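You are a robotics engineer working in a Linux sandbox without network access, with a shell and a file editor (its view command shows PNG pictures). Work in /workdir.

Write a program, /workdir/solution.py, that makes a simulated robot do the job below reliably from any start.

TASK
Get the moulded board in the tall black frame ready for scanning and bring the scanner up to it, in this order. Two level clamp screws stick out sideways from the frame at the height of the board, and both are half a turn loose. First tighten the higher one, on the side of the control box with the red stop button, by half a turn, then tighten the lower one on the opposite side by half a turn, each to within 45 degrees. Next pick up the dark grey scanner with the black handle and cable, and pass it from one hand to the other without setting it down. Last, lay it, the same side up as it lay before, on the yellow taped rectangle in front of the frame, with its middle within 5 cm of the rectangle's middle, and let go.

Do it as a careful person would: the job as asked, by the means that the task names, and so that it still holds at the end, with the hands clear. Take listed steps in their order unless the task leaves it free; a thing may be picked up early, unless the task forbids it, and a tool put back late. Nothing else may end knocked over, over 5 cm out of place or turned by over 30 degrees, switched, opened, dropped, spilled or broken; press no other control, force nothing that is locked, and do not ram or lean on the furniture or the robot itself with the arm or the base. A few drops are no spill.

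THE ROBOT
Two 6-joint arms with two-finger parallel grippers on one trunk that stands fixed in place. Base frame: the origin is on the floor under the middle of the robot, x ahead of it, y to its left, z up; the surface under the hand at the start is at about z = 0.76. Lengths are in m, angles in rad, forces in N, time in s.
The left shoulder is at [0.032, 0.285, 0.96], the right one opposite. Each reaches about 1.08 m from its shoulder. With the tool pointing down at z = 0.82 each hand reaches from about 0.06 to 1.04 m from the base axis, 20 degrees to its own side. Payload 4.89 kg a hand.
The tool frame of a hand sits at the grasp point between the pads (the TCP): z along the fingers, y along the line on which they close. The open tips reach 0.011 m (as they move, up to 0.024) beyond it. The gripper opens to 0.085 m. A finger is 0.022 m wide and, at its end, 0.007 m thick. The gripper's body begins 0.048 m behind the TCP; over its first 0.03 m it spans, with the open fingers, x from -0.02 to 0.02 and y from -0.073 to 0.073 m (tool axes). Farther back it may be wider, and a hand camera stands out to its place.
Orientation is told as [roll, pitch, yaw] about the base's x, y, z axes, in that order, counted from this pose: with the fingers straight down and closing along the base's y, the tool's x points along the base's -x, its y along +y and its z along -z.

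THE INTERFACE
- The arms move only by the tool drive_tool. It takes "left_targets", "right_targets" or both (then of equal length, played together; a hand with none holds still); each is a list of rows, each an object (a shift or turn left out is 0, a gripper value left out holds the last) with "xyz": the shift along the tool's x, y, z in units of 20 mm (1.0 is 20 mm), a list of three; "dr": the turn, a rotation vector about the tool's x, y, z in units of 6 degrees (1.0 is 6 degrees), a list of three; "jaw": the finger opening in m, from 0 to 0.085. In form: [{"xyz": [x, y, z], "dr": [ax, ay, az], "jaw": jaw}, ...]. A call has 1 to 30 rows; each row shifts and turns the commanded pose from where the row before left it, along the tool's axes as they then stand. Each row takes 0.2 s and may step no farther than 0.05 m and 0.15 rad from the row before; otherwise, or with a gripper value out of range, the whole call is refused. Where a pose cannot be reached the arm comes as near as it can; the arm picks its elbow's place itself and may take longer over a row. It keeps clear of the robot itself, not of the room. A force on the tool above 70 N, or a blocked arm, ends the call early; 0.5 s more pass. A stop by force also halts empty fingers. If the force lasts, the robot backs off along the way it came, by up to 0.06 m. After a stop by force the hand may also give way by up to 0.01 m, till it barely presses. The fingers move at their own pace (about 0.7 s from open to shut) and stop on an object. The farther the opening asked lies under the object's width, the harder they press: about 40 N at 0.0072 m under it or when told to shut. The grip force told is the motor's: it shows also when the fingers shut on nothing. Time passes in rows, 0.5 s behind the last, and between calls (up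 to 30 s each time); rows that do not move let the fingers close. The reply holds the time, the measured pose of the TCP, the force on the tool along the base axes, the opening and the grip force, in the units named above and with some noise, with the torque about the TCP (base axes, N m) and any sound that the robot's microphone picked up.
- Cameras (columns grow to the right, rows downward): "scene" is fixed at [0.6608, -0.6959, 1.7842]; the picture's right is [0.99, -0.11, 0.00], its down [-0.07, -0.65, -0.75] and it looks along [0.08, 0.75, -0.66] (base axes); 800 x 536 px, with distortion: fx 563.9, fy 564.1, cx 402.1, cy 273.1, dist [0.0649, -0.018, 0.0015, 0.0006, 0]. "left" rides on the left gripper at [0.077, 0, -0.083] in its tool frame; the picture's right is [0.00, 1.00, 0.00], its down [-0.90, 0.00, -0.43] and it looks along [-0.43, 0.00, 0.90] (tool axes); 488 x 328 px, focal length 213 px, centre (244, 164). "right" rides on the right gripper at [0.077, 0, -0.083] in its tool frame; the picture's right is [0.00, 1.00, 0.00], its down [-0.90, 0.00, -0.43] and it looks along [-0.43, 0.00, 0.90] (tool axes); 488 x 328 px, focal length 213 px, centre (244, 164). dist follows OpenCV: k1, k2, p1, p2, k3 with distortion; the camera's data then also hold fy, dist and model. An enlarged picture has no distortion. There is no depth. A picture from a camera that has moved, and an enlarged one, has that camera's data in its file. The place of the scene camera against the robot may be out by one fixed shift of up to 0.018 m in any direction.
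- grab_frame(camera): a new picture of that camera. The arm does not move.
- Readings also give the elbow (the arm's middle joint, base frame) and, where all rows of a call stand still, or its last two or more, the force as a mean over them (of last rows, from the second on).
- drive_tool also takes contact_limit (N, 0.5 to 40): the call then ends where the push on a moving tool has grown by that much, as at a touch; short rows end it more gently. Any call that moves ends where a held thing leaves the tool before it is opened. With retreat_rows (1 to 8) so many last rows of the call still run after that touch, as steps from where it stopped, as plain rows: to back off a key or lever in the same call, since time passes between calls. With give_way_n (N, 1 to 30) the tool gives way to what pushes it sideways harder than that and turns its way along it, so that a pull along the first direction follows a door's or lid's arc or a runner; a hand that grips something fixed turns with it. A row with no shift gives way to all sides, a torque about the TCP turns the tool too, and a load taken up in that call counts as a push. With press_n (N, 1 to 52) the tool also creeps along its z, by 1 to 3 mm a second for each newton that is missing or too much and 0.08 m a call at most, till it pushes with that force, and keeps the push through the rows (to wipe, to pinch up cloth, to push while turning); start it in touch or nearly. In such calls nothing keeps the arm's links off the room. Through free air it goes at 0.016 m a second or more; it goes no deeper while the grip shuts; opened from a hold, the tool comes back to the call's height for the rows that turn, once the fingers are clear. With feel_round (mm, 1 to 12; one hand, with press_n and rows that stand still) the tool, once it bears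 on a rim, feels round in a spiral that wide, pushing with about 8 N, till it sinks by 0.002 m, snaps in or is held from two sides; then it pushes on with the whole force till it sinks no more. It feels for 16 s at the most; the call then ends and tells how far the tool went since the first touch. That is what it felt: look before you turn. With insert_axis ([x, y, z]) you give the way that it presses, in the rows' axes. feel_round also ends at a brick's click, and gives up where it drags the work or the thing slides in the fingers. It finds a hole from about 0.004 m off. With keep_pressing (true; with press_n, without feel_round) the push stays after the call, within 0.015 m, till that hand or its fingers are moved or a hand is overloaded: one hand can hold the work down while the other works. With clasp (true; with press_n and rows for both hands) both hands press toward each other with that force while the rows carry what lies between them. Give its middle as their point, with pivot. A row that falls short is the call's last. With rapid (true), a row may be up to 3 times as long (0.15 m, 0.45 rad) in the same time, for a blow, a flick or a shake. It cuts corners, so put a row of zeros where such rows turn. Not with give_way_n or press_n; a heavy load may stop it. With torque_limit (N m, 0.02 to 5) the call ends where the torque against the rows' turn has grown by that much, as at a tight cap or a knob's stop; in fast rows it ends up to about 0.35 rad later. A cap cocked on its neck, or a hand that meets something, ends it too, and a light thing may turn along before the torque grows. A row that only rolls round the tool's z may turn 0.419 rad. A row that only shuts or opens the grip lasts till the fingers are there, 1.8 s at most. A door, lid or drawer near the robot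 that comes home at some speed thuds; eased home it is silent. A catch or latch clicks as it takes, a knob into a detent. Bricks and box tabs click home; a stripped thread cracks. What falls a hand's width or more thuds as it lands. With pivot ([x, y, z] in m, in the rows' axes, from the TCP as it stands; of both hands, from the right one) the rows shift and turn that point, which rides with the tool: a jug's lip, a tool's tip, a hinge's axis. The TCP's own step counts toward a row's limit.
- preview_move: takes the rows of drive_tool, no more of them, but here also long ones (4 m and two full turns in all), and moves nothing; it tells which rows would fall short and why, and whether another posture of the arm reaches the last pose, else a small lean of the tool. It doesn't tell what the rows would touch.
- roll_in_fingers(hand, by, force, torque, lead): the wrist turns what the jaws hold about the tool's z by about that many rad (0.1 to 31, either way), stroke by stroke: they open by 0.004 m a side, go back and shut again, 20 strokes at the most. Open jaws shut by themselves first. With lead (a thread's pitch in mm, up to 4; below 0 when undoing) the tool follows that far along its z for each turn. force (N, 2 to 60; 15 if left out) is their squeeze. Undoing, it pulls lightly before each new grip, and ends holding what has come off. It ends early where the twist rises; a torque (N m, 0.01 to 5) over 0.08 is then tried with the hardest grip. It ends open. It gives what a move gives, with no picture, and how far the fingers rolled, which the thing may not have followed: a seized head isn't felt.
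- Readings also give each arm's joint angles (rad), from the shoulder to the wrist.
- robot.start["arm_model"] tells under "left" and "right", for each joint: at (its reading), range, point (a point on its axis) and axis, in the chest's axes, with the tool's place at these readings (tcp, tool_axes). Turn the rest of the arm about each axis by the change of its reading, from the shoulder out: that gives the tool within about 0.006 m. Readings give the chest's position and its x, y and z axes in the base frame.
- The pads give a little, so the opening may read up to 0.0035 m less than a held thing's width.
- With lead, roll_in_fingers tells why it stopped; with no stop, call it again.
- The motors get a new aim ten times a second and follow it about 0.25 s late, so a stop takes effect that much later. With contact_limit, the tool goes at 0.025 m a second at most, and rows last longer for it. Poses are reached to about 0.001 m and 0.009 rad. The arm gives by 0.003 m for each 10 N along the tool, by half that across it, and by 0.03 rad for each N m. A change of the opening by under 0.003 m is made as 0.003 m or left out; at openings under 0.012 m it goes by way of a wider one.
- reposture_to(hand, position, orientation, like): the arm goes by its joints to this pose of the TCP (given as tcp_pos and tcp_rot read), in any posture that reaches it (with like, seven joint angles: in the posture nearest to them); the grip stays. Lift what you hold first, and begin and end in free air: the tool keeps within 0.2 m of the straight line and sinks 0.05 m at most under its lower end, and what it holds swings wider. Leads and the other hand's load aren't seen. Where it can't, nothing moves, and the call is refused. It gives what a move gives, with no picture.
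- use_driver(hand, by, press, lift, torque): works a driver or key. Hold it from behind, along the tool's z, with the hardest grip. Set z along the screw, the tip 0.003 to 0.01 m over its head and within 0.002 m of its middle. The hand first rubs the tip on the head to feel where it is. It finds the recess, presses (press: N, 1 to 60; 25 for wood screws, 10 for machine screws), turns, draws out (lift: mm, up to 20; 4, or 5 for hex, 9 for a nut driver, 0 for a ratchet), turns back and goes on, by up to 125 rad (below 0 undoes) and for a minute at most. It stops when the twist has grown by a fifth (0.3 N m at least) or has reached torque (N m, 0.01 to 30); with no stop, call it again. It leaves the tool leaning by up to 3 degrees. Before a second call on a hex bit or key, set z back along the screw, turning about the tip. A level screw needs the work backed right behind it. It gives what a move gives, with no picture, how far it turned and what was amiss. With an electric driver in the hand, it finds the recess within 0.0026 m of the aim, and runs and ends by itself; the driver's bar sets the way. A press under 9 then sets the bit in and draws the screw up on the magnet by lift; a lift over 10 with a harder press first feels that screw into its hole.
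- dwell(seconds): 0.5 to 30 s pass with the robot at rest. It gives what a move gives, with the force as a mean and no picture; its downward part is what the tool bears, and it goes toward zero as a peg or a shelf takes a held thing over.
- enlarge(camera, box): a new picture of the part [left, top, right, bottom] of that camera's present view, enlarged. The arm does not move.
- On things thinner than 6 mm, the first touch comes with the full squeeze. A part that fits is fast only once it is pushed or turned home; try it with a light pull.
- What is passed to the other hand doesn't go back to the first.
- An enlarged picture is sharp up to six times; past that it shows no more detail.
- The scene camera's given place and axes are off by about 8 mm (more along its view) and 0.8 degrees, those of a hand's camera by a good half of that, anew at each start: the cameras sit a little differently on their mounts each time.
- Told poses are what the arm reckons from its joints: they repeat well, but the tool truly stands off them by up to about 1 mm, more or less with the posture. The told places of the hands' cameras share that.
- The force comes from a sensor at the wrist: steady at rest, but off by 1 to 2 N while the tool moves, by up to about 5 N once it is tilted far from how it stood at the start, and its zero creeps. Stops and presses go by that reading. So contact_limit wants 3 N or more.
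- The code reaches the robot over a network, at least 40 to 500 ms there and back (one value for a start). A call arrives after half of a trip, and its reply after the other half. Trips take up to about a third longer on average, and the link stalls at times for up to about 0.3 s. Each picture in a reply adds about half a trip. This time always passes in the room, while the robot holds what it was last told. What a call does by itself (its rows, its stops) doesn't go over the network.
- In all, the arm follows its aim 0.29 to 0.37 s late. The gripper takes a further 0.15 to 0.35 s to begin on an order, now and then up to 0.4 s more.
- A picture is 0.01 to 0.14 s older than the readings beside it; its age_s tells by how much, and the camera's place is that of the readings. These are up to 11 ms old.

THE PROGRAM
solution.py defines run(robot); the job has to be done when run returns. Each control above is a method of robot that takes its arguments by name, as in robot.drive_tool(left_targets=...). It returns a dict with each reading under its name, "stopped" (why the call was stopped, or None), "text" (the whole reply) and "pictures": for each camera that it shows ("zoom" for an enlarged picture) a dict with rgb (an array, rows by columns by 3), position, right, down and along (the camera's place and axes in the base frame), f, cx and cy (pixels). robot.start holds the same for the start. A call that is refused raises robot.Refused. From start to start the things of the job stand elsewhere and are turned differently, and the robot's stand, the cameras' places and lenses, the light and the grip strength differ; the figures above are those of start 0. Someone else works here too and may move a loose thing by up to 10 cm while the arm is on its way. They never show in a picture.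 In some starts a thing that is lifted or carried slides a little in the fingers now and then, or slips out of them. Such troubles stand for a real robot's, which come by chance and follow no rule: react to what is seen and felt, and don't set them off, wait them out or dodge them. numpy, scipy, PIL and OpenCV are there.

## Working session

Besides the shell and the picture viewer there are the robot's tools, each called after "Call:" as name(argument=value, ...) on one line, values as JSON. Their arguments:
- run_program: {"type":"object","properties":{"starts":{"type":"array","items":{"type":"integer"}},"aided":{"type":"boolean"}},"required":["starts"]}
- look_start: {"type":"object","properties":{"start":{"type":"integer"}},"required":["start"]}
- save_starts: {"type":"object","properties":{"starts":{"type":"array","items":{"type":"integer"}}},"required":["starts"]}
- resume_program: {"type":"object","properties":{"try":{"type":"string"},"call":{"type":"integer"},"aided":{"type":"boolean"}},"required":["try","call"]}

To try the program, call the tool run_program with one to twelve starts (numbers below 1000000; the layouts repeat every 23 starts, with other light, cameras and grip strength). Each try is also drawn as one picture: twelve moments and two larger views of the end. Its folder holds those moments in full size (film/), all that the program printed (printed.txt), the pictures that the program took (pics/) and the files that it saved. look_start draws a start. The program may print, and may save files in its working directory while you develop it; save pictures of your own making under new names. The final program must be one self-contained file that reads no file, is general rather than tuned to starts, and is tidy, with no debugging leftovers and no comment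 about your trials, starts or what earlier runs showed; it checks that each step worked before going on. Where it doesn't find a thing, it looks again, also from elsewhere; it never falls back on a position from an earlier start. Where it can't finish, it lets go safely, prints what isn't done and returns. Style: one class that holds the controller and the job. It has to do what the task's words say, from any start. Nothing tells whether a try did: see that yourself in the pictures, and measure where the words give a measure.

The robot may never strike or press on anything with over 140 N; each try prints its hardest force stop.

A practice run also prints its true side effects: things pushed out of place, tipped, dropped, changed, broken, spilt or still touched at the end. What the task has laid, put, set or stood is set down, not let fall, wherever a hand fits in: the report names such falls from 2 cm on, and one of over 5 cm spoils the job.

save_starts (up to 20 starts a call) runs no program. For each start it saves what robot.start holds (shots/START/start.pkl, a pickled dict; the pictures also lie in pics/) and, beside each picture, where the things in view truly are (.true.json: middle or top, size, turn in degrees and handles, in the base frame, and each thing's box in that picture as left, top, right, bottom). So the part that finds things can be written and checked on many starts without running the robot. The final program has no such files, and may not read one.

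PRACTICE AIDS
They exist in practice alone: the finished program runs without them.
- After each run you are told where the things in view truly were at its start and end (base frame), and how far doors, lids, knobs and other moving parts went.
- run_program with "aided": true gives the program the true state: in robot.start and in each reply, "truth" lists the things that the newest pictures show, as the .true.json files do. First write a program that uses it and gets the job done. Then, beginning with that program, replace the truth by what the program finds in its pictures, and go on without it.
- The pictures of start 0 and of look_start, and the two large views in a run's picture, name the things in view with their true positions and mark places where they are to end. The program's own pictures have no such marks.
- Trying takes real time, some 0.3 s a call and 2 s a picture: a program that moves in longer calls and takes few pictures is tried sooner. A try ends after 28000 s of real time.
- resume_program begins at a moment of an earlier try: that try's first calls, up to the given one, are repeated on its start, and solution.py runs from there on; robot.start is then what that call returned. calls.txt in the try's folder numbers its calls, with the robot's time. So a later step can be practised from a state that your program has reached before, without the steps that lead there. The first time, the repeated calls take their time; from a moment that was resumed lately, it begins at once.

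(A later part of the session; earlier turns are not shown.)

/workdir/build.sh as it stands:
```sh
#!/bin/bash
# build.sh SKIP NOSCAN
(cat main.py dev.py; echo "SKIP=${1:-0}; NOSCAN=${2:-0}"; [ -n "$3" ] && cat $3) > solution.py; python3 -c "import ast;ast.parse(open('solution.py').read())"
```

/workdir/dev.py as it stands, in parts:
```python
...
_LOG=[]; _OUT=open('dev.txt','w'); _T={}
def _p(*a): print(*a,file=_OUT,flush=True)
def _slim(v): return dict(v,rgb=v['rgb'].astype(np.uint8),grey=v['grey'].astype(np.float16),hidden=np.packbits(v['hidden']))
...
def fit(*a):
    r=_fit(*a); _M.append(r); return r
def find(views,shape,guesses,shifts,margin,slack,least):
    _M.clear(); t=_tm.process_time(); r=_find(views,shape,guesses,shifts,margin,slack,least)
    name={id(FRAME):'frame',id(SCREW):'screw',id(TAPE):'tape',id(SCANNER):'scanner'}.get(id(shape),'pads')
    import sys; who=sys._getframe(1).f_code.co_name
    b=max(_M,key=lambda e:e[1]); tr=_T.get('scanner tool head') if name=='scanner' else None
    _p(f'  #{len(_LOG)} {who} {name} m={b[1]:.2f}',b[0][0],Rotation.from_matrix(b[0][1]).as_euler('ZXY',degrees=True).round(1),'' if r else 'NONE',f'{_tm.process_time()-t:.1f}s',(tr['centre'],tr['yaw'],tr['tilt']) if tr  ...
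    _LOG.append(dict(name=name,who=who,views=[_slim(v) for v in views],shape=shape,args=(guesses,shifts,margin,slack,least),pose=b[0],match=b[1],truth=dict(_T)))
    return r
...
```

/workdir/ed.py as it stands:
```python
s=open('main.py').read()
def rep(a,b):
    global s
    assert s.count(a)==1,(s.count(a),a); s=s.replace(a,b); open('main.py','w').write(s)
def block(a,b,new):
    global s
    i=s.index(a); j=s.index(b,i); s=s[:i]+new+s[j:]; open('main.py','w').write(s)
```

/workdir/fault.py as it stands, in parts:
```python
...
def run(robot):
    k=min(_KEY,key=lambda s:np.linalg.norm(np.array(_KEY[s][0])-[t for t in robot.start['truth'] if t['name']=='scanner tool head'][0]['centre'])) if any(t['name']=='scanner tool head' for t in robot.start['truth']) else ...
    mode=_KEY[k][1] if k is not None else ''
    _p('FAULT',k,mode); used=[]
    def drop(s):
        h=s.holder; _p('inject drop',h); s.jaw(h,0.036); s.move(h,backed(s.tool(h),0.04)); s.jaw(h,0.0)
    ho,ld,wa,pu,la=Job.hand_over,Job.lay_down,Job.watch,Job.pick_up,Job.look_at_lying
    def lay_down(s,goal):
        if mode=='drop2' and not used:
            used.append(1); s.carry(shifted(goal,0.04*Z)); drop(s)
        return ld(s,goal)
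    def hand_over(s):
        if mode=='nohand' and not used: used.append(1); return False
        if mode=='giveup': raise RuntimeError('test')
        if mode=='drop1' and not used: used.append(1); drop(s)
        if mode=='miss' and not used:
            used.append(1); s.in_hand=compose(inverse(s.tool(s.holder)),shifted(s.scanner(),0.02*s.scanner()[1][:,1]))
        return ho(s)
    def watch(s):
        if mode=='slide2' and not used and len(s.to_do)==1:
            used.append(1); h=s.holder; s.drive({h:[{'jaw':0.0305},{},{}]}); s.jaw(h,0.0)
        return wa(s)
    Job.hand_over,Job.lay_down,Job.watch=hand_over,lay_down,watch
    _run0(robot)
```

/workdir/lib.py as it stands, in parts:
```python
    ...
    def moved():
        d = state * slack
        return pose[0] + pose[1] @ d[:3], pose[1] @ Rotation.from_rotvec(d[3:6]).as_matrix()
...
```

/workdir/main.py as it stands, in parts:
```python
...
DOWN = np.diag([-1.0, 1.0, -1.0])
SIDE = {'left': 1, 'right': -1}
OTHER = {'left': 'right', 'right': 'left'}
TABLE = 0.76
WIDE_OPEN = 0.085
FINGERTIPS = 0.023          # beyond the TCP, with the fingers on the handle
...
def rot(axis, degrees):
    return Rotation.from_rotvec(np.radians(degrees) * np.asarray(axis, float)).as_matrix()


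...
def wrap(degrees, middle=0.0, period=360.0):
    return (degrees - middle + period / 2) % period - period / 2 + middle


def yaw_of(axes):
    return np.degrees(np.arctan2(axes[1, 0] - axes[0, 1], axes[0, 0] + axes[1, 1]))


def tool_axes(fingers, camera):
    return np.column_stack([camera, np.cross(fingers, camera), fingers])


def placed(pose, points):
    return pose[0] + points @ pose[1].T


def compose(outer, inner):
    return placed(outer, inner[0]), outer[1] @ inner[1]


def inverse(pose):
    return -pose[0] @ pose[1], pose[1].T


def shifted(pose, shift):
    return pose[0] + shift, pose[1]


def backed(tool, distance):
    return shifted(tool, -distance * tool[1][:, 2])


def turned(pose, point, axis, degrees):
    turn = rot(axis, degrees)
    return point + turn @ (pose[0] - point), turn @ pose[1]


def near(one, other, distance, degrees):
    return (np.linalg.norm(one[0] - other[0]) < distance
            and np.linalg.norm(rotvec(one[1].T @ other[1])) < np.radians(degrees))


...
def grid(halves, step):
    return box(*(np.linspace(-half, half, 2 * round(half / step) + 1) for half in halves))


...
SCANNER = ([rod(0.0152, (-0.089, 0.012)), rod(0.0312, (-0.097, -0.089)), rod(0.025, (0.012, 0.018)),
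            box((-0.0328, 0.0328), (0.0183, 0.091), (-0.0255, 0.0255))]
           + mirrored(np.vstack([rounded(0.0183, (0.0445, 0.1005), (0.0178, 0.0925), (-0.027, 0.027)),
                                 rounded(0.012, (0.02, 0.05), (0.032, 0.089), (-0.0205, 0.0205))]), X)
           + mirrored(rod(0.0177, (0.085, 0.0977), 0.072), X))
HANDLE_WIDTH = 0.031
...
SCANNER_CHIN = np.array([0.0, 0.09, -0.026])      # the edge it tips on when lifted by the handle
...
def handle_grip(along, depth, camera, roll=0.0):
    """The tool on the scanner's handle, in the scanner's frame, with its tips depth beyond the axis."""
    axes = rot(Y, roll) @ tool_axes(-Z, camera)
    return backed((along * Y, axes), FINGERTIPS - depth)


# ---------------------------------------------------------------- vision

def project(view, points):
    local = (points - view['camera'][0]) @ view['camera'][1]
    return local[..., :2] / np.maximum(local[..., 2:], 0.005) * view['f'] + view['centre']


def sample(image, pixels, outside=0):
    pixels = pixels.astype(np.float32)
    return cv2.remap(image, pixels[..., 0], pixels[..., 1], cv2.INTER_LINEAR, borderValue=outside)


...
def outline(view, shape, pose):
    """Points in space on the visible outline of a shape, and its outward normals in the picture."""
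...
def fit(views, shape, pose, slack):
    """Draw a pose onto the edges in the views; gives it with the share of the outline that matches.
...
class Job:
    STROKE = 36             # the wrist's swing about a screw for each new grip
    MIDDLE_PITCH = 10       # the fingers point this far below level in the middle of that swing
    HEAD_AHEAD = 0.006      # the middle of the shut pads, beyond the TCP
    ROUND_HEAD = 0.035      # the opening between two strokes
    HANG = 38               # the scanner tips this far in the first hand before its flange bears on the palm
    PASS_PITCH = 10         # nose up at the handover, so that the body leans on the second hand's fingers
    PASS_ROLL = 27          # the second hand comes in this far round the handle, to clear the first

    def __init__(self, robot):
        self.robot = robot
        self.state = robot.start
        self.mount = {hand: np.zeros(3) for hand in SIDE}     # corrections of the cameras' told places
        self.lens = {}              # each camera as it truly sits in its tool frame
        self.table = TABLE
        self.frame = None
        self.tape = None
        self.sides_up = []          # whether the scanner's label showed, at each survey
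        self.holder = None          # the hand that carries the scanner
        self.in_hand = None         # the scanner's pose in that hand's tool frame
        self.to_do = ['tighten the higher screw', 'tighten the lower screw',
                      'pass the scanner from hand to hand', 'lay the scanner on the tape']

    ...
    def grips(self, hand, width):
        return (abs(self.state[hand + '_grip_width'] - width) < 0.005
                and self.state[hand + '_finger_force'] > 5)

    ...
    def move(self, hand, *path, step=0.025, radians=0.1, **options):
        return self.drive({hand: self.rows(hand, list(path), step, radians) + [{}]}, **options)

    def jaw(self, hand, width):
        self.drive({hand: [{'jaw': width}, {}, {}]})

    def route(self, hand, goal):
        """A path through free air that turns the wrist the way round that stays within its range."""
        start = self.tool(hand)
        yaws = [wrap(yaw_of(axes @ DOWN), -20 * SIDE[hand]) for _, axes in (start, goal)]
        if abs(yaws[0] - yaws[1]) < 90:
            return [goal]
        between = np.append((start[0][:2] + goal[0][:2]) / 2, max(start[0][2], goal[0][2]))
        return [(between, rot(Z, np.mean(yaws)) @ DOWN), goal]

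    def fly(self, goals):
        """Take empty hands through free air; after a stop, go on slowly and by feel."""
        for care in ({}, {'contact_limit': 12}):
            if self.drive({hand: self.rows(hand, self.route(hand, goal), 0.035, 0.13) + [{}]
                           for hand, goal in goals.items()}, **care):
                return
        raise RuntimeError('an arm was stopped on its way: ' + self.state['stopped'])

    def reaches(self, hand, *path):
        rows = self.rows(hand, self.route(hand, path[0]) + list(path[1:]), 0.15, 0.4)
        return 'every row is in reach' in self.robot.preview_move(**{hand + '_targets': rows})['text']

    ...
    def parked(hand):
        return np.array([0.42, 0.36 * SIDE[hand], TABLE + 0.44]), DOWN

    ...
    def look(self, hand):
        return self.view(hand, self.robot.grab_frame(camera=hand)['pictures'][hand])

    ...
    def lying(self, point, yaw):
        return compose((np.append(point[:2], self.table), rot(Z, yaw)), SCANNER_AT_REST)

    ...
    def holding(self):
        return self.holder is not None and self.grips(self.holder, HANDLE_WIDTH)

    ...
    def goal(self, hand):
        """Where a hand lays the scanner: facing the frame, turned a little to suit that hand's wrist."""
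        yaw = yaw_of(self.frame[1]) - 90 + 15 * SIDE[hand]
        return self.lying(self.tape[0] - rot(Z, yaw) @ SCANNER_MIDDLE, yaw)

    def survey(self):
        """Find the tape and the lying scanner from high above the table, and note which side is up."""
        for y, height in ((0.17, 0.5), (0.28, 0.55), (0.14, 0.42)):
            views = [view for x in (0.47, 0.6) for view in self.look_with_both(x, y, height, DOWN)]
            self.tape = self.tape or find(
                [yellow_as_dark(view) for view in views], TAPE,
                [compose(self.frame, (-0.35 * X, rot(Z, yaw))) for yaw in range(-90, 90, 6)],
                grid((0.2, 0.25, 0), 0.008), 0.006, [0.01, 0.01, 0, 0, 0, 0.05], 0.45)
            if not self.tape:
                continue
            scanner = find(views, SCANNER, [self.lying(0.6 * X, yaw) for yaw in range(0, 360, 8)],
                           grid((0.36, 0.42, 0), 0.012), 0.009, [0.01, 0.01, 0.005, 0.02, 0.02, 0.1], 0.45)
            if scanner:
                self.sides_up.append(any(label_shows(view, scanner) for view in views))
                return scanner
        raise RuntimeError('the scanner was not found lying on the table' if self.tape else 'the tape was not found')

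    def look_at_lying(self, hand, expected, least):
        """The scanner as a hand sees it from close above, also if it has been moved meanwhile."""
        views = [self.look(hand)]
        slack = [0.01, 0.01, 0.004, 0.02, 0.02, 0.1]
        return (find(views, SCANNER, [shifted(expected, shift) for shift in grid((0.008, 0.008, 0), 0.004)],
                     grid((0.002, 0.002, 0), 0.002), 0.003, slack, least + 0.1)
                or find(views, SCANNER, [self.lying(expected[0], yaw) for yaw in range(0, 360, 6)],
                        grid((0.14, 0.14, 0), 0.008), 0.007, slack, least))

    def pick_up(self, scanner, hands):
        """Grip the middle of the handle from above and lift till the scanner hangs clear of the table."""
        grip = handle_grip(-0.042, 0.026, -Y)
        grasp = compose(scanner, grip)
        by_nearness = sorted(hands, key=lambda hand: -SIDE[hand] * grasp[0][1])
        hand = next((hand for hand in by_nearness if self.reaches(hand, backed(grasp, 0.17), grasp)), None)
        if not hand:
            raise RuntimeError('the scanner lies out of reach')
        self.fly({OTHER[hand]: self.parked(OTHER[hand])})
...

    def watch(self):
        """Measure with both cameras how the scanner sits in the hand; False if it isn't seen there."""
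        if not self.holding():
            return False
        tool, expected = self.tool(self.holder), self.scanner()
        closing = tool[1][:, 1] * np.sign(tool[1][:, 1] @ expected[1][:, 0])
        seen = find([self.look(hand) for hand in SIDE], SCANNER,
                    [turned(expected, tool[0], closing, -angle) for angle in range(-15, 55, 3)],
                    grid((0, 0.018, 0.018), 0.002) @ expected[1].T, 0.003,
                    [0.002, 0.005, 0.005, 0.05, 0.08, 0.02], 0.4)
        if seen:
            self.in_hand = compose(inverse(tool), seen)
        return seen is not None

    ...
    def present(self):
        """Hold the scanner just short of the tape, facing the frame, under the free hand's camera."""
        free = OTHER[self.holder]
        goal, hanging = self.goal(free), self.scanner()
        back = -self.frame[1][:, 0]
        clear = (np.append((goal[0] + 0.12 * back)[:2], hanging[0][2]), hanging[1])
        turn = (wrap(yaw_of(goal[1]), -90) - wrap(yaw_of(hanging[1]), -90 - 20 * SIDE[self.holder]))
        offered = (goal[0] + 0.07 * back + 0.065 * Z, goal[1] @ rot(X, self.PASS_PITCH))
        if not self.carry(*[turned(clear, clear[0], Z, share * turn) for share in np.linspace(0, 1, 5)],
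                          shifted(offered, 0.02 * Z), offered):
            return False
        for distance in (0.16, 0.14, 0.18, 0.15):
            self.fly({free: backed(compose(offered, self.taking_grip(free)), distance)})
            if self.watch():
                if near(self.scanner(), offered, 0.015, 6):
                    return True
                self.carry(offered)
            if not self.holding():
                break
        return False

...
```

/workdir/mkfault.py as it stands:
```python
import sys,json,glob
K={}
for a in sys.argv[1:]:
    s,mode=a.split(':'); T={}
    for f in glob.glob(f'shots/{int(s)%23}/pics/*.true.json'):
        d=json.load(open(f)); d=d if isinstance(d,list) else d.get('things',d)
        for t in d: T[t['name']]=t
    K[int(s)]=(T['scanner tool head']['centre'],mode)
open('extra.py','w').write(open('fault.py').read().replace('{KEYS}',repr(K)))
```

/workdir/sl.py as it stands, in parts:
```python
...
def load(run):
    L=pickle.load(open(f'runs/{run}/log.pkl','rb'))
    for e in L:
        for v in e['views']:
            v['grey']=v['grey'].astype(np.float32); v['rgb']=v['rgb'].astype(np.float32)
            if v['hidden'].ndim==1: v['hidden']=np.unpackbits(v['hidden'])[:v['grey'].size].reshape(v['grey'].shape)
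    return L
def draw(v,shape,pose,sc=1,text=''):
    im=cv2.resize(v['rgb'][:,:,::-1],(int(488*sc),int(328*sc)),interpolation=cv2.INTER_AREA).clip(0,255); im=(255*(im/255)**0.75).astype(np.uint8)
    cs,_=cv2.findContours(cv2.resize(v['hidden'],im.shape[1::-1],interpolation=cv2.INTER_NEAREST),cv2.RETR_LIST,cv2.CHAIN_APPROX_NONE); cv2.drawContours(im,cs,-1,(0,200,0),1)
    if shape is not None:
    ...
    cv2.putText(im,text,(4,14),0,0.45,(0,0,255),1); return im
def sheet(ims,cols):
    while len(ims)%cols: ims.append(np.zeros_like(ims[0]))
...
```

```bash
cd /workdir && python3 - <<'E'
from ed import *
rep('''TABLE = 0.76
''','''LEFT_SHOULDER = np.array([0.032, 0.285, 0.96])
TABLE = 0.76
''')
rep('''def tool_axes(fingers, camera):''','''def wrist_yaw(hand, tool):
    """A tool's yaw, counted within the wrist's range, whose middle points away from the shoulder."""
    ahead, aside, _ = tool[0] - LEFT_SHOULDER * [1, SIDE[hand], 1]
    return wrap(yaw_of(tool[1] @ DOWN), np.degrees(np.arctan2(aside, ahead)))


def tool_axes(fingers, camera):''')
rep('''        yaws = [wrap(yaw_of(axes @ DOWN), -20 * SIDE[hand]) for _, axes in (start, goal)]
''','''        yaws = [wrist_yaw(hand, start), wrist_yaw(hand, goal)]
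''')
rep('''        between = np.append((start[0][:2] + goal[0][:2]) / 2, max(start[0][2], goal[0][2]))
        return [(between, rot(Z, np.mean(yaws)) @ DOWN), goal]''','''        return [((start[0] + goal[0]) / 2, rot(Z, np.mean(yaws)) @ DOWN), goal]''')
rep('''        turn = (wrap(yaw_of(goal[1]), -90) - wrap(yaw_of(hanging[1]), -90 - 20 * SIDE[self.holder]))
''','''        turn = wrap(yaw_of(goal[1]) + 90) - wrist_yaw(self.holder, self.tool(self.holder))
''')
rep("np.linspace(0, 1, 5)],","np.linspace(0.1, 1, 5)],")
rep('''    HANG = 38 ''','''    FAR_LOOK = 0.17 * Z - 0.04 * X      # the two places, from the grasp, where the hand looks again
    NEAR_LOOK = 0.07 * Z
    HANG = 38 ''')
block('''    def pick_up(self, scanner, hands):''','''    def watch(self):''','''    def choose_grip(self, scanner, hands):
        """The nearer hand that reaches the handle, and its grip: a little askew if the wrist needs that."""
        square = handle_grip(-0.042, 0.026, -Y)
        hands = sorted(hands, key=lambda hand: -SIDE[hand] * placed(scanner, square[0])[1])
        for skew, hand in itertools.product((0, -9, 9), hands):
            grip = turned(square, square[0], Z, skew)
            grasp = compose(scanner, grip)
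            if self.reaches(hand, shifted(grasp, self.FAR_LOOK), shifted(grasp, self.NEAR_LOOK), grasp):
                return hand, grip
        return hands[0], square

    def approach(self, hand, grip, scanner):
        """Bring the open fingers round the handle, looking again on the way; False if they aren't there."""
        for _ in range(4):
            for offset, least in ((self.FAR_LOOK, 0.5), (self.NEAR_LOOK, 0.35)):
                self.fly({hand: shifted(compose(scanner, grip), offset)})
                expected, scanner = scanner, self.look_at_lying(hand, scanner, least)
                if not scanner:
                    return False
                if not near(scanner, expected, 0.015, 8):
                    break
            else:
                return self.descend(hand, compose(scanner, grip), scanner)
        return False

    def descend(self, hand, grasp, scanner):
        self.move(hand, backed(grasp, 0.06))
        self.jaw(hand, 0.055)
        if not near(self.tool(hand), backed(grasp, 0.06), 0.012, 6):
            return False
        self.move(hand, grasp, contact_limit=8)
        still = self.look_at_lying(hand, scanner, 0.2)
        return still is not None and near(still, scanner, 0.008, 6) and near(self.tool(hand), grasp, 0.008, 4)

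    def pick_up(self, scanner, hands):
        """Grip the middle of the handle from above and lift till the scanner hangs clear of the table."""
        self.fly({hand: self.parked(hand) for hand in SIDE})
        hand, grip = self.choose_grip(scanner, hands)
        if not self.approach(hand, grip, scanner):
            return False
        self.jaw(hand, 0.0)
        if not self.grips(hand, HANDLE_WIDTH):
            return False
        tool = self.tool(hand)
        scanner = compose(tool, inverse(LIFTING_GRIP))
        across = scanner[1][:, 0]
        self.holder, self.in_hand = hand, compose(inverse(tool), turned(scanner, tool[0], across, -self.HANG))
        arc = [(turned(tool, placed(scanner, SCANNER_CHIN), across, -angle)[0], tool[1]) for angle in (15, 30, 45)]
        return self.move(hand, *arc, shifted(arc[-1], 0.02 * Z), step=0.008) and self.holding()

''')
rep('''        square = handle_grip(-0.042, 0.026, -Y)
        hands = sorted(hands, key=lambda hand: -SIDE[hand] * placed(scanner, square[0])[1])''','''        hands = sorted(hands, key=lambda hand: -SIDE[hand] * placed(scanner, LIFTING_GRIP[0])[1])''')
rep("turned(square, square[0], Z, skew)","turned(LIFTING_GRIP, LIFTING_GRIP[0], Z, skew)")
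rep("return hands[0], square","return hands[0], LIFTING_GRIP")
rep('''    return backed((along * Y, axes), FINGERTIPS - depth)

''','''    return backed((along * Y, axes), FINGERTIPS - depth)


LIFTING_GRIP = handle_grip(-0.042, 0.026, -Y)

''')
E
grep "look_at_lying\|watch" runs/020_start32/dev.txt runs/020_start27/dev.txt | cut -c1-150; python3 sl.py 3 1.0 020_start32:33,34,35,36,37 020_start27:36,37
```

```text
runs/020_start32/dev.txt:  #33 look_at_lying scanner m=0.86 [ 0.8132 -0.1235  0.7886] [130.6  -1.5  -0.2]  0.1s ([0.824, -0.135, 0.792], 131.0, 0)
runs/020_start32/dev.txt:  #34 look_at_lying scanner m=0.52 [ 0.8188 -0.1196  0.793 ] [130.5  -0.9  -0.4]  0.1s ([0.824, -0.135, 0.792], 131.0, 0)
runs/020_start32/dev.txt:  #35 look_at_lying scanner m=0.41 [ 0.8181 -0.1213  0.7931] [130.7  -0.9  -0.2]  0.1s ([0.824, -0.135, 0.792], 131.0, 0)
runs/020_start32/dev.txt:  #36 watch scanner m=0.87 [ 0.7145 -0.0433  0.8574] [-76.   12.9   2.5]  0.3s ([0.709, -0.029, 0.86], -75.0, 15)
runs/020_start32/dev.txt:  #37 watch scanner m=0.64 [ 0.7828 -0.0432  0.8365] [-75.5  -2.2   0.8]  0.2s ([0.777, -0.028, 0.84], -75.0, 2)
runs/020_start27/dev.txt:  #33 look_at_lying scanner m=0.90 [0.5566 0.0336 0.7891] [87.1 -1.8 -0.1]  0.1s ([0.558, 0.02, 0.792], 88.0, 0)
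runs/020_start27/dev.txt:  #34 look_at_lying scanner m=0.75 [0.5576 0.0333 0.79  ] [87.1 -2.   0.1]  0.1s ([0.558, 0.02, 0.792], 88.0, 0)
runs/020_start27/dev.txt:  #35 look_at_lying scanner m=0.72 [0.5577 0.0336 0.7898] [87.1 -1.8 -0.2]  0.1s ([0.558, 0.02, 0.792], 88.0, 0)
runs/020_start27/dev.txt:  #36 watch scanner m=0.67 [0.708  0.0183 0.847 ] [-105.1    3.9    1.9]  0.3s ([0.711, 0.031, 0.851], -106.0, 7)
runs/020_start27/dev.txt:  #37 watch scanner m=0.55 [0.7789 0.0163 0.84  ] [-104.3   -2.1   -1.5]  0.2s ([0.782, 0.03, 0.843], -105.0, 2)
```

View /workdir/view/t.png

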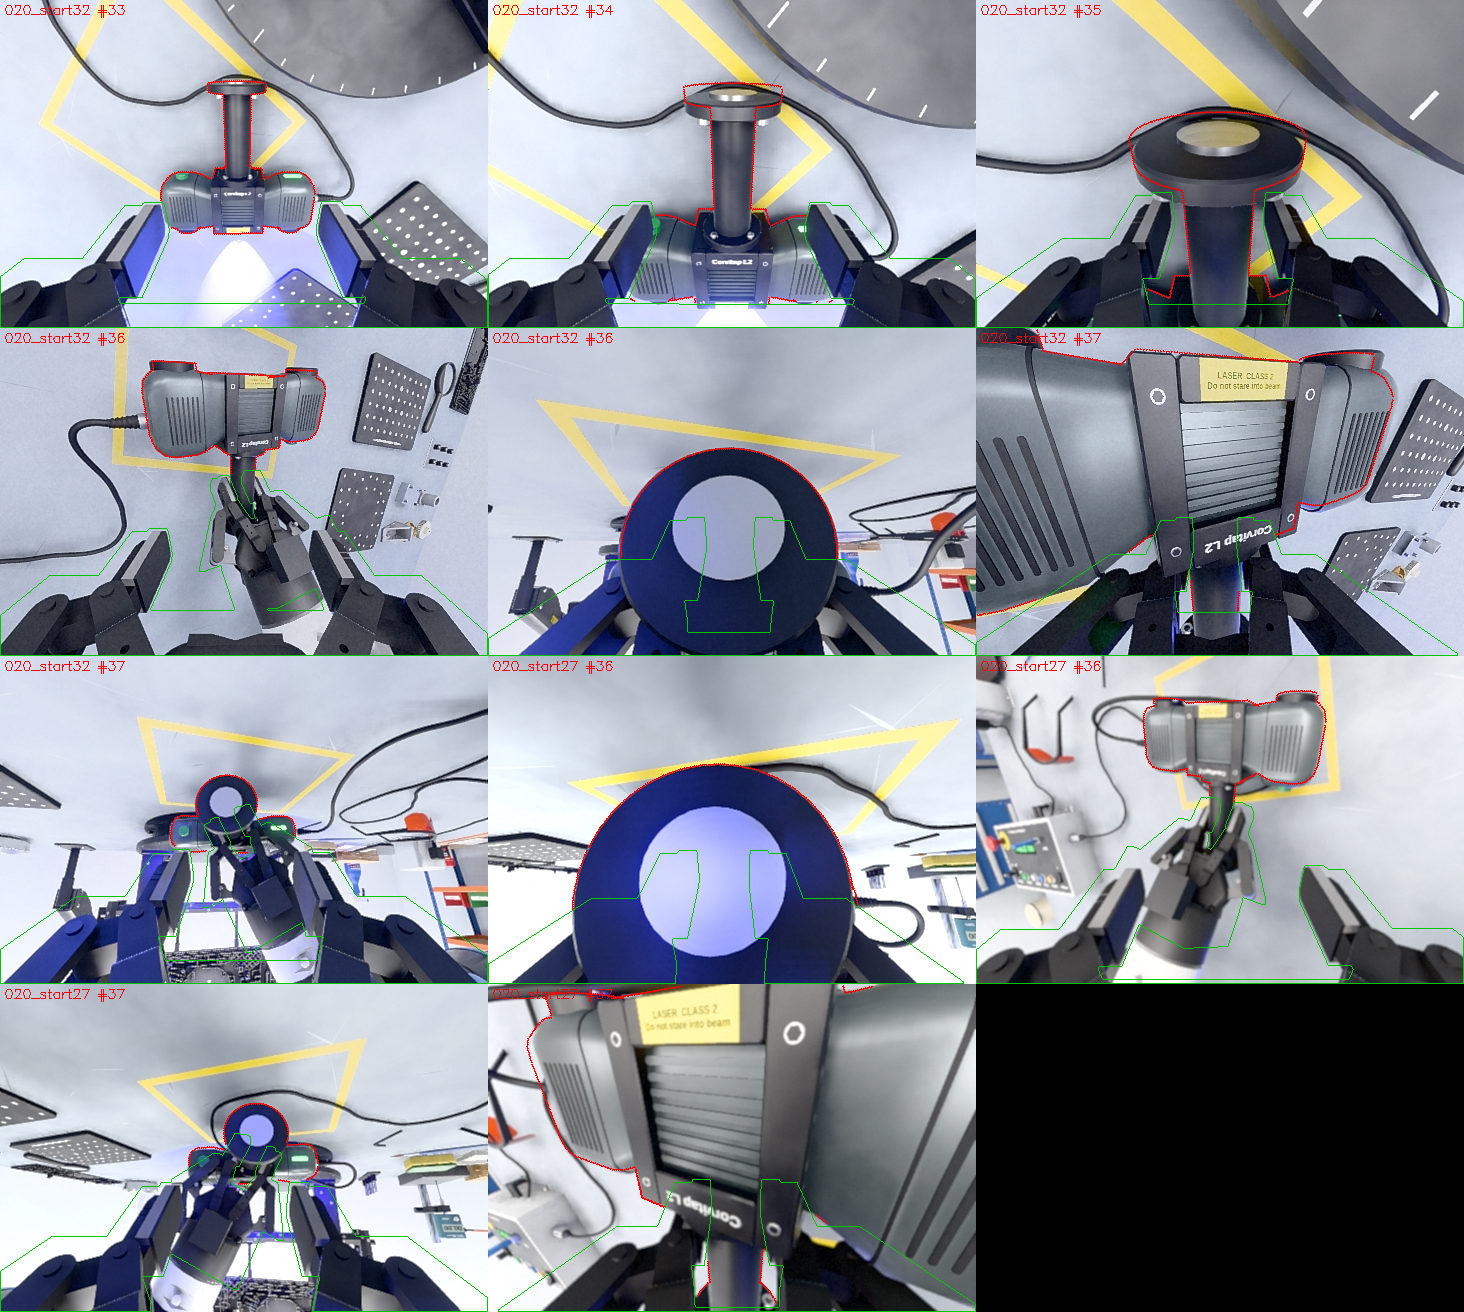

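```bash
cd /workdir && cat > t10.py <<'E'
from sl import *
import glob
np.set_printoptions(precision=1,suppress=True)
for r in sorted(glob.glob('runs/018_*')+glob.glob('runs/020_*')+glob.glob('runs/017_start9')):
    r=r.split('/')[1]
    L=[e for e in load(r) if e['who']=='look_at_lying'][:3]
    if len(L)<3: continue
    p=L[0]['pose']; out=''
    for e in L[1:]:
        sl=[0.001,0.0005,0.001,0.003,0.003,0.01]
        q,mm=m.fit(e['views'],m.SCANNER,p,sl)
        bad=[]
        for d in ([0.012,0,0],[-0.012,0,0],[0,0.012,0],[0,-0.012,0],[0,0.03,0],[0,-0.03,0]):
            p2=m.shifted(p,p[1]@d); q2,m2=m.fit(e['views'],m.SCANNER,p2,sl)
            bad.append(m2 if np.linalg.norm(q2[0]-q[0])>0.005 else -1)
        out+=f" | {mm:.2f} (was {e['match']:.2f}) d={(q[0]-p[0])@p[1]*1000} moved:"+' '.join(f'{b:.2f}' for b in bad)
        p=q
    print(r[4:],out)
E
python3 t10.py
```

```text
start9  | 0.61 (was 0.64) d=[-0.8  0.2  0.3] moved:0.12 0.17 0.27 0.36 0.21 0.21 | 0.46 (was 0.35) d=[-0.9 -0.1  1.5] moved:0.04 0.09 0.19 0.19 0.05 0.09
start11  | 0.64 (was 0.64) d=[-0.3 -0.3  0.1] moved:0.13 0.18 0.22 0.34 0.16 0.23 | 0.65 (was 0.61) d=[-0.3 -0.6 -0.1] moved:0.02 0.04 0.16 0.19 0.03 0.21
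start13  | 0.66 (was 0.66) d=[0.1 0.3 0.5] moved:0.05 0.09 0.34 0.32 0.21 0.25 | 0.75 (was 0.75) d=[-0.   0.2  0.1] moved:0.01 0.02 0.30 0.24 0.17 0.20
start14  | 0.66 (was 0.67) d=[ 0.1 -0.1 -0. ] moved:0.13 0.14 0.22 0.35 0.17 0.22 | 0.69 (was 0.70) d=[ 0.1 -0.3  0.5] moved:0.02 0.03 0.18 0.22 0.03 0.17
start16  | 0.64 (was 0.65) d=[0.1 0.2 0.7] moved:0.05 0.09 0.36 0.33 0.24 0.25 | 0.74 (was 0.75) d=[-0.   0.2  1.2] moved:0.02 0.04 0.22 0.24 0.16 0.20
start19  | 0.72 (was 0.72) d=[-0.3 -0.   0.2] moved:0.06 0.08 0.33 0.32 0.25 0.26 | 0.79 (was 0.81) d=[ 0.1 -0.2 -0.3] moved:0.04 0.04 0.24 0.24 0.14 0.20
start2  | 0.66 (was 0.66) d=[-0.3  0.2  0.6] moved:0.07 0.09 0.37 0.32 0.23 0.25 | 0.75 (was 0.76) d=[0.2 0.1 0.5] moved:0.02 0.02 0.27 0.24 0.17 0.21
start20  | 0.74 (was 0.74) d=[-0.2 -0.2  0.3] moved:0.13 0.12 0.34 0.32 0.29 0.28 | 0.74 (was 0.75) d=[ 0.2 -0.1 -0.1] moved:0.04 0.02 0.33 0.27 0.26 0.27
start22  | 0.71 (was 0.71) d=[-0.4 -0.9 -0.3] moved:0.18 0.17 0.26 0.31 0.19 0.18 | 0.83 (was 0.85) d=[-0.4 -0.8  0. ] moved:0.07 0.05 0.16 0.18 0.04 0.12
start4  | 0.81 (was 0.81) d=[0.4 0.2 0.3] moved:0.11 0.09 0.34 0.35 0.29 0.25 | 0.80 (was 0.80) d=[-0.3  0.1 -0.4] moved:0.01 0.02 0.40 0.23 0.23 0.20
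start5  | 0.68 (was 0.71) d=[ 0.  -0.2 -0.7] moved:0.15 0.14 0.26 0.34 0.20 0.18 | 0.65 (was 0.64) d=[ 0.1 -0.3 -0.9] moved:0.07 0.01 0.16 0.16 0.04 0.17
start7  | 0.65 (was 0.64) d=[ 0.1 -0.3 -0.1] moved:0.07 0.07 0.29 0.31 0.20 0.18 | 0.69 (was 0.70) d=[-0.  -0.1  0.3] moved:0.02 0.02 0.22 0.22 0.08 0.18
start9  | 0.63 (was 0.56) d=[-1.1  0.4  0.4] moved:0.13 0.17 0.27 0.36 0.24 0.20 | 0.50 (was 0.39) d=[-0.8 -0.1  1.6] moved:0.05 0.11 0.14 0.19 0.04 0.11
start24  | 0.73 (was 0.74) d=[ 0.5 -0.2 -0.5] moved:0.11 0.14 0.32 0.37 0.25 0.25 | 0.76 (was 0.76) d=[ 0.1 -0.  -0.1] moved:0.02 0.09 0.28 0.24 0.24 0.19
start27  | 0.75 (was 0.75) d=[-0.2 -0.5  0.1] moved:0.17 0.19 0.24 0.36 0.20 0.23 | 0.72 (was 0.72) d=[ 0.2 -0.4  0.4] moved:0.03 0.05 0.16 0.18 0.10 0.19
start29  | 0.70 (was 0.70) d=[-0.8  0.4  0.4] moved:0.03 0.06 0.32 0.31 0.20 0.17 | 0.65 (was 0.65) d=[-0.5  0.3 -0.5] moved:0.04 0.02 0.22 0.17 0.07 0.13
start31  | 0.76 (was 0.77) d=[-0.7  0.4  0.4] moved:0.10 0.15 0.35 0.33 0.24 0.26 | 0.69 (was 0.69) d=[-0.2  0.4  0. ] moved:0.02 0.02 0.23 0.23 0.17 0.32
start32  | 0.68 (was 0.52) d=[-0.7  0.4  0.3] moved:0.10 0.08 0.35 0.39 0.25 0.27 | 0.50 (was 0.41) d=[-0.5 -0.1  1.2] moved:0.04 0.10 0.27 0.21 0.15 0.15
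start35  | 0.74 (was 0.74) d=[-0.3 -0.   0.5] moved:0.14 0.17 0.30 0.36 0.23 0.23 | 0.71 (was 0.73) d=[-0.3 -0.5  1.4] moved:0.06 0.04 0.19 0.22 0.12 0.19
start36  | 0.67 (was 0.66) d=[ 0.4 -0.2  0.1] moved:0.06 0.12 0.31 0.33 0.23 0.27 | 0.75 (was 0.75) d=[-0.1 -0.2 -0.3] moved:0.04 0.03 0.25 0.25 0.15 0.21
start40  | 0.68 (was 0.69) d=[-0.6 -0.2  0.2] moved:0.08 0.09 0.37 0.32 0.24 0.27 | 0.83 (was 0.84) d=[-0.4 -0.3  0.7] moved:0.06 0.06 0.29 0.24 0.18 0.19
start41  | 0.64 (was 0.65) d=[0.1 0.3 0.3] moved:0.08 0.10 0.26 0.33 0.16 0.16 | 0.67 (was 0.67) d=[0.3 0.  1.8] moved:0.02 0.03 0.15 0.20 0.06 0.16
start44  | 0.72 (was 0.72) d=[-0.7  0.   0.6] moved:0.10 0.13 0.32 0.33 0.24 0.26 | 0.71 (was 0.71) d=[-0.1 -0.5  1.3] moved:0.06 0.05 0.29 0.25 0.19 0.22
start45  | 0.78 (was 0.80) d=[-0.8  0.   0.6] moved:0.12 0.10 0.36 0.32 0.24 0.26 | 0.85 (was 0.87) d=[-0.7 -0.1  1. ] moved:0.08 0.06 0.31 0.24 0.21 0.18
```

```bash
cd /workdir && python3 - <<'E'
from ed import *
rep('''    FAR_LOOK = 0.17 * Z - 0.04 * X      # the two places, from the grasp, where the hand looks again
    NEAR_LOOK = 0.07 * Z
''','''    HOVER_REACH = 0.82      # how far ahead either hand can hover with its fingers down
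''')
block('''    def look_at_lying(self''','''    def choose_grip(''','''    def hover(self, grasp):
        """The pose above a grasp from which the hand's camera takes in the whole scanner."""
        x, y, z = grasp[0]
        return np.array([min(x, self.HOVER_REACH), y, z + 0.17]), grasp[1]

''')
rep("shifted(grasp, self.FAR_LOOK), shifted(grasp, self.NEAR_LOOK), grasp)","self.hover(grasp), backed(grasp, 0.07), grasp)")
block('''    def approach(self''','''    def pick_up(''','''    def still_there(self, hand, scanner, least):
        """The scanner's pose as refined from where the hand is now, or None if it has been moved."""
        pose, match = fit([self.look(hand)], SCANNER, scanner, [0.001, 0.0005, 0.001, 0.003, 0.003, 0.01])
        return pose if match >= least else None

    def approach(self, hand, grip, rough):
        """Bring the open fingers round the handle, looking again on the way; False if they aren't there."""
        self.fly({hand: self.hover(compose(rough, grip))})
        scanner = find([self.look(hand)], SCANNER,
                       [self.lying(rough[0], yaw_of(rough[1]) + turn) for turn in range(-15, 16, 3)],
                       grid((0.03, 0.03, 0), 0.003), 0.004, self.LYING_SLACK, 0.55)
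        if scanner:
            self.move(hand, backed(compose(scanner, grip), 0.07))
            scanner = self.still_there(hand, scanner, 0.46)
        if not scanner:
            return False
        grasp = compose(scanner, grip)
        if near(self.tool(hand), backed(grasp, 0.07), 0.012, 6):
            self.jaw(hand, 0.055)
            self.move(hand, grasp, contact_limit=8)
        return near(self.tool(hand), grasp, 0.008, 4) and self.still_there(hand, scanner, 0.32) is not None

''')
rep("0.009, [0.01, 0.01, 0.005, 0.02, 0.02, 0.1], 0.45)","0.009, self.LYING_SLACK, 0.45)")
rep('''
    def __init__(self, robot):''','''    LYING_SLACK = [0.01, 0.01, 0.004, 0.02, 0.02, 0.1]

    def __init__(self, robot):''')
s=open('dev.py').read()
s=s.replace('''    r=_fit(*a); _M.append(r); return r
''','''    r=_fit(*a); _M.append(r)
    import sys
    if sys._getframe(1).f_code.co_name=='still_there':
        _p(f'  #{len(_LOG)} there scanner m={r[1]:.2f}',r[0][0],Rotation.from_matrix(r[0][1]).as_euler('ZXY',degrees=True).round(1))
        _LOG.append(dict(name='scanner',who='there',views=[_slim(v) for v in a[0]],shape=a[1],args=a[2:],pose=r[0],match=r[1],truth=dict(_T)))
    return r
''')
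open('dev.py','w').write(s)
s=open('fault.py').read().replace('Job.look_at_lying','None'); open('fault.py','w').write(s)
E
cat > t11.py <<'E'
from sl import *
import glob
np.set_printoptions(precision=1,suppress=True)
rng=np.random.default_rng(0)
for r in sorted(glob.glob('runs/01[789]_*')+glob.glob('runs/020_*')):
    r=r.split('/')[1]
    A=load(r); L=[e for e in A if e['who']=='look_at_lying' and e['match']>0.5][:1]
    if not L: continue
    tz=[e for e in A if e['name']=='frame'][-1]['pose'][0][2]
    ro=[e for e in A if e['who']=='survey' and e['name']=='scanner'][0]['pose']; e=L[0]; res=[]
    for k in range(5):
        p=ro[0][:2]+rng.uniform(-.012,.012,2); y=m.yaw_of(ro[1])+rng.uniform(-4,4)
        G=[m.compose((np.append(p,tz),m.rot(m.Z,y+t)),m.SCANNER_AT_REST) for t in range(-15,16,3)]
        q=m.find(e['views'],m.SCANNER,G,m.grid((0.03,0.03,0),0.003),0.004,m.Job.LYING_SLACK,0.75)
        res.append(-1 if q is None else np.linalg.norm(q[0]-e['pose'][0])*1000)
    print(r,round(min(res),1),round(max(res),1),round(q[0][2],4) if q else None,end=' | ')
E
python3 t11.py; ./build.sh 1 0
```

```text
017_start1 0.7 0.7 0.7896 | 017_start10 0.6 0.6 0.7877 | 017_start15 0.0 0.0 0.7882 | 017_start3 0.8 0.9 0.7913 | 017_start6 0.0 0.0 0.7881 | 017_start9 0.1 0.2 0.7875 | 018_start11 0.4 0.4 0.79 | 018_start13 0.6 0.6 0.7889 | 018_start14 0.2 0.3 0.7893 | 018_start16 0.7 0.8 0.7888 | 018_start19 0.5 0.5 0.7896 | 018_start2 0.5 0.5 0.7887 | 018_start20 0.9 1.1 0.7886 | 018_start22 0.5 0.5 0.7902 | 018_start4 0.7 0.7 0.7892 | 018_start5 0.9 1.0 0.79 | 018_start7 0.0 0.0 0.7901 | 018_start9 0.1 0.2 0.7874 | 019_start0 0.2 0.2 0.7905 | 019_start12 0.4 0.4 0.7892 | 019_start17 0.2 0.2 0.7908 | 019_start18 1.1 1.1 0.7894 | 019_start21 0.1 0.1 0.7897 | 019_start4 0.6 0.6 0.7895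 | 019_start8 0.4 0.4 0.7894 | 020_start24 1.1 1.1 0.7893 | 020_start27 0.4 0.4 0.7895 | 020_start29 1.3 1.4 0.7879 | 020_start31 1.3 1.4 0.788 | 020_start32 0.6 0.7 0.7892 | 020_start35 1.2 1.3 0.7886 | 020_start36 1.1 1.1 0.7894 | 020_start40 0.2 0.3 0.789 | 020_start41 1.0 1.0 0.7881 | 020_start44 1.0 1.1 0.7898 | 020_start45 1.5 1.5 0.7895 | 
```

```bash
cd /workdir && cat > fin.py <<'E'
from sl import *
import glob,sys
ims=[]
for r in sys.argv[1:]:
    L=[e for e in load(r) if e['who']=='survey' and e['name']=='scanner']
    for e in (L[0],L[-1]):
        ims.append(draw(e['views'][0 if len(e['views'])==2 else 2],None,None,0.78,r)[:200])
sheet(ims,4)
E
python3 fin.py 020_start27 020_start29 018_start5 020_start32 020_start24 020_start45 020_start31 020_start44
```

```text
(no output)
```

View /workdir/view/t.png

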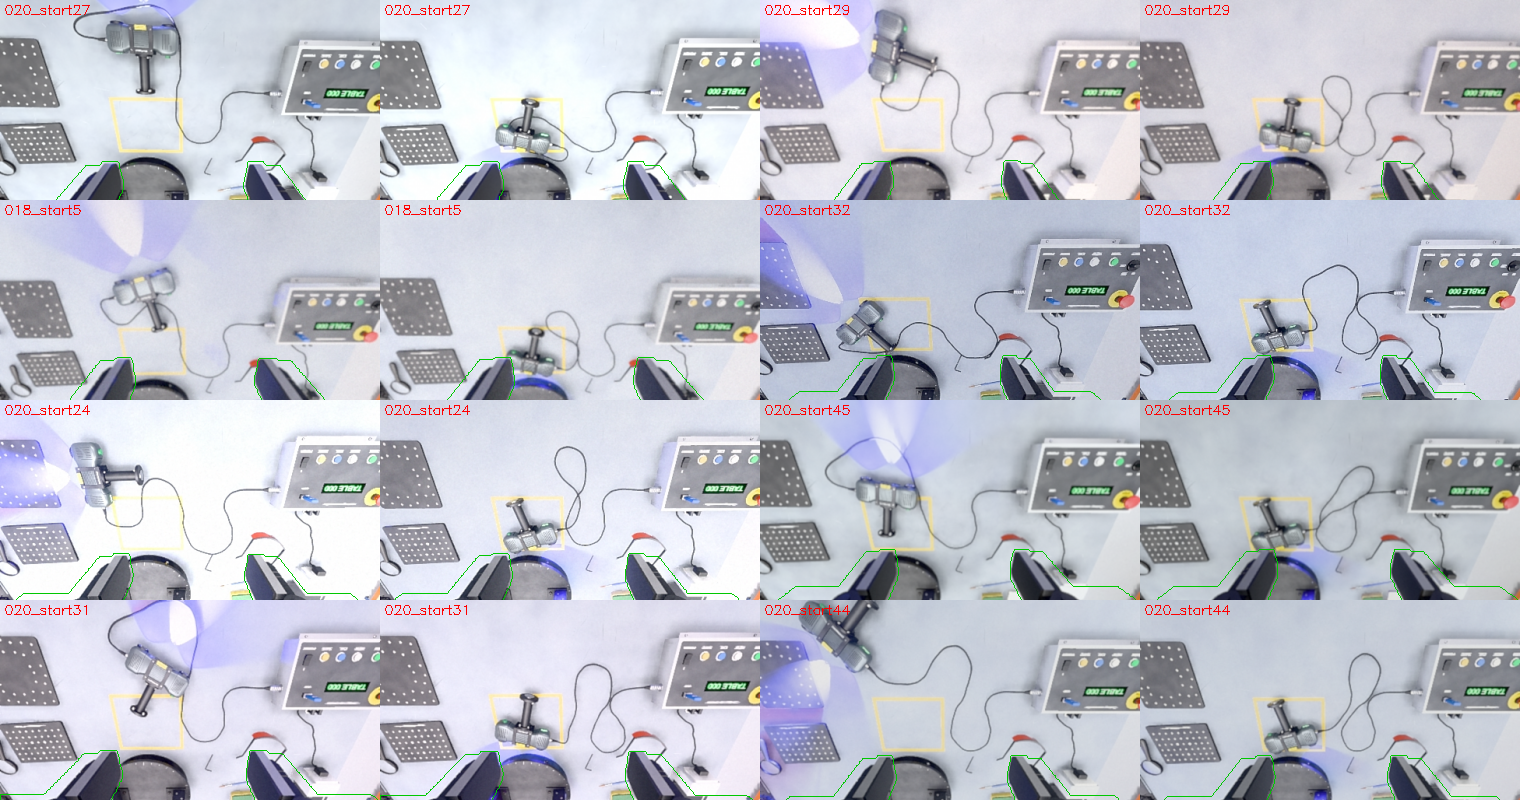

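```bash
cd /workdir && python3 - <<'E'
from ed import *
block('''    def choose_grip(''','''        for skew, hand in''','''    def choose_grip(self, scanner, hands):
        """A hand that reaches the handle, and its grip: a little askew if the wrist needs that.

        The nearer hand is preferred, unless it would turn the scanner the long way and wind up its cable.
        """
        square = compose(scanner, LIFTING_GRIP)
        hands = sorted(hands, key=lambda hand: (abs(wrist_yaw(hand, square)) > 180, -SIDE[hand] * square[0][1]))
''')
E
grep -h "survey tape" runs/019_*/dev.txt runs/020_*/dev.txt | cut -c18-70 | tr '\n' '|'; cat > t12.py <<'E'
from sl import *
import glob
for r in sorted(glob.glob('runs/019_*')+glob.glob('runs/020_*')):
    r=r.split('/')[1]; e=[e for e in load(r) if e['name']=='tape'][0]; o=[]
    for v in e['views']:
        P,N=m.outline(v,m.TAPE,e['pose']); px=m.project(v,P)
        a=m.sample(v['grey'],np.array([px+N*2.5,px-N*2.5])); o.append(int(np.percentile(a[0]-a[1],70)))
    print(r[4:],o,end=' ')
E
python3 t12.py; ./build.sh 1 0
```

```text
m=0.98 [0.7972 0.0209 0.7611] [-0.1  0.   0. ]  3.1s |m=1.00 [0.7977 0.0178 0.7597] [0.2 0.  0. ]  2.9s |m=0.99 [0.7983 0.0186 0.7649] [-0.1  0.   0. ]  3.1s |m=0.70 [0.8016 0.0205 0.7549] [-0.  0.  0.]  3.4s |m=0.97 [0.7968 0.0251 0.7605] [0.4 0.  0. ]  3.0s |m=1.00 [0.7956 0.0197 0.7592] [-0.4  0.   0. ]  2.7s |m=0.93 [0.7952 0.0181 0.76  ] [0.2 0.  0. ]  2.9s | m=0.79 [0.7961 0.0214 0.7602] [-0.3  0.   0. ]  3.5s| m=0.96 [0.7974 0.0182 0.7598] [-0.2  0.   0. ]  3.5s| m=0.96 [0.7949 0.0232 0.7582] [-0.5  0.   0. ]  2.8s| m=0.92 [0.7946 0.0177 0.7582] [0. 0. 0.]  2.8s | m=0.87 [ 0.7967 -0.0318  0.7582] [0.1 0.  0. ]  2.9s| m=0.95 [0.7961 0.0198 0.7575] [0.3 0.  0. ]  2.8s | m=0.74 [0.7947 0.0162 0.7571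] [-0.2  0.   0. ]  3.1s| m=0.85 [0.7955 0.0186 0.7605] [0.1 0.  0. ]  3.0s | m=0.96 [0.7961 0.0192 0.7571] [0.3 0.  0. ]  3.4s | m=0.82 [0.8005 0.0185 0.7576] [-0.8  0.   0. ]  2.8s| m=1.00 [0.797  0.0171 0.7584] [-0.2  0.   0. ]  2.9s| m=0.67 [ 0.7948 -0.0326  0.7603] [-0.6  0.   0. ]  2|start0 [361, 282, 383, 283] start12 [352, 362, 354, 361] start17 [338, 269, 322, 292] start18 [228, 326, 260, 341] start21 [302, 329, 308, 340] start4 [272, 301, 296, 325] start8 [305, 318, 306, 342] start24 [272, 322, 164, 341] start27 [370, 306, 398, 316] start29 [259, 332, 297, 387] start31 [324, 327, 362, 338] start32 [334, 351, 320, 346] start35 [281, 294, 302, 296] start36 [254, 262, 276, 295] start38 [331, 317, 356, 351] start40 [368, 345, 382, 379] start41 [270, 243, 281, 248] start44 [294, 309, 305, 312] start45 [281, 380, 323, 379] 
```

```bash
cd /workdir && python3 - <<'E'
s=open('fault.py').read()
s=s.replace('''    Job.hand_over,Job.lay_down''','''    cg,ap=Job.choose_grip,Job.approach
    def choose_grip(s,sc,hands):
        h,g=cg(s,sc,hands)
        return h,(turned(g,g[0],Z,9) if mode=='skew' else g)
    def approach(s,h,g,rough):
        if mode=='moved' and len(used)<2:
            used.append(1); rough=turned(shifted(rough,np.array([0.06,0.05,0])/len(used)**2),rough[0],Z,12)
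        return ap(s,h,g,rough)
    Job.choose_grip,Job.approach=choose_grip,approach
    Job.hand_over,Job.lay_down''')
open('fault.py','w').write(s)
E
python3 mkfault.py 38: 55: 50: 51: 68: 59:skew 60:moved 48:nohand && ./build.sh 1 0 extra.py
```

```text
(no output)
```

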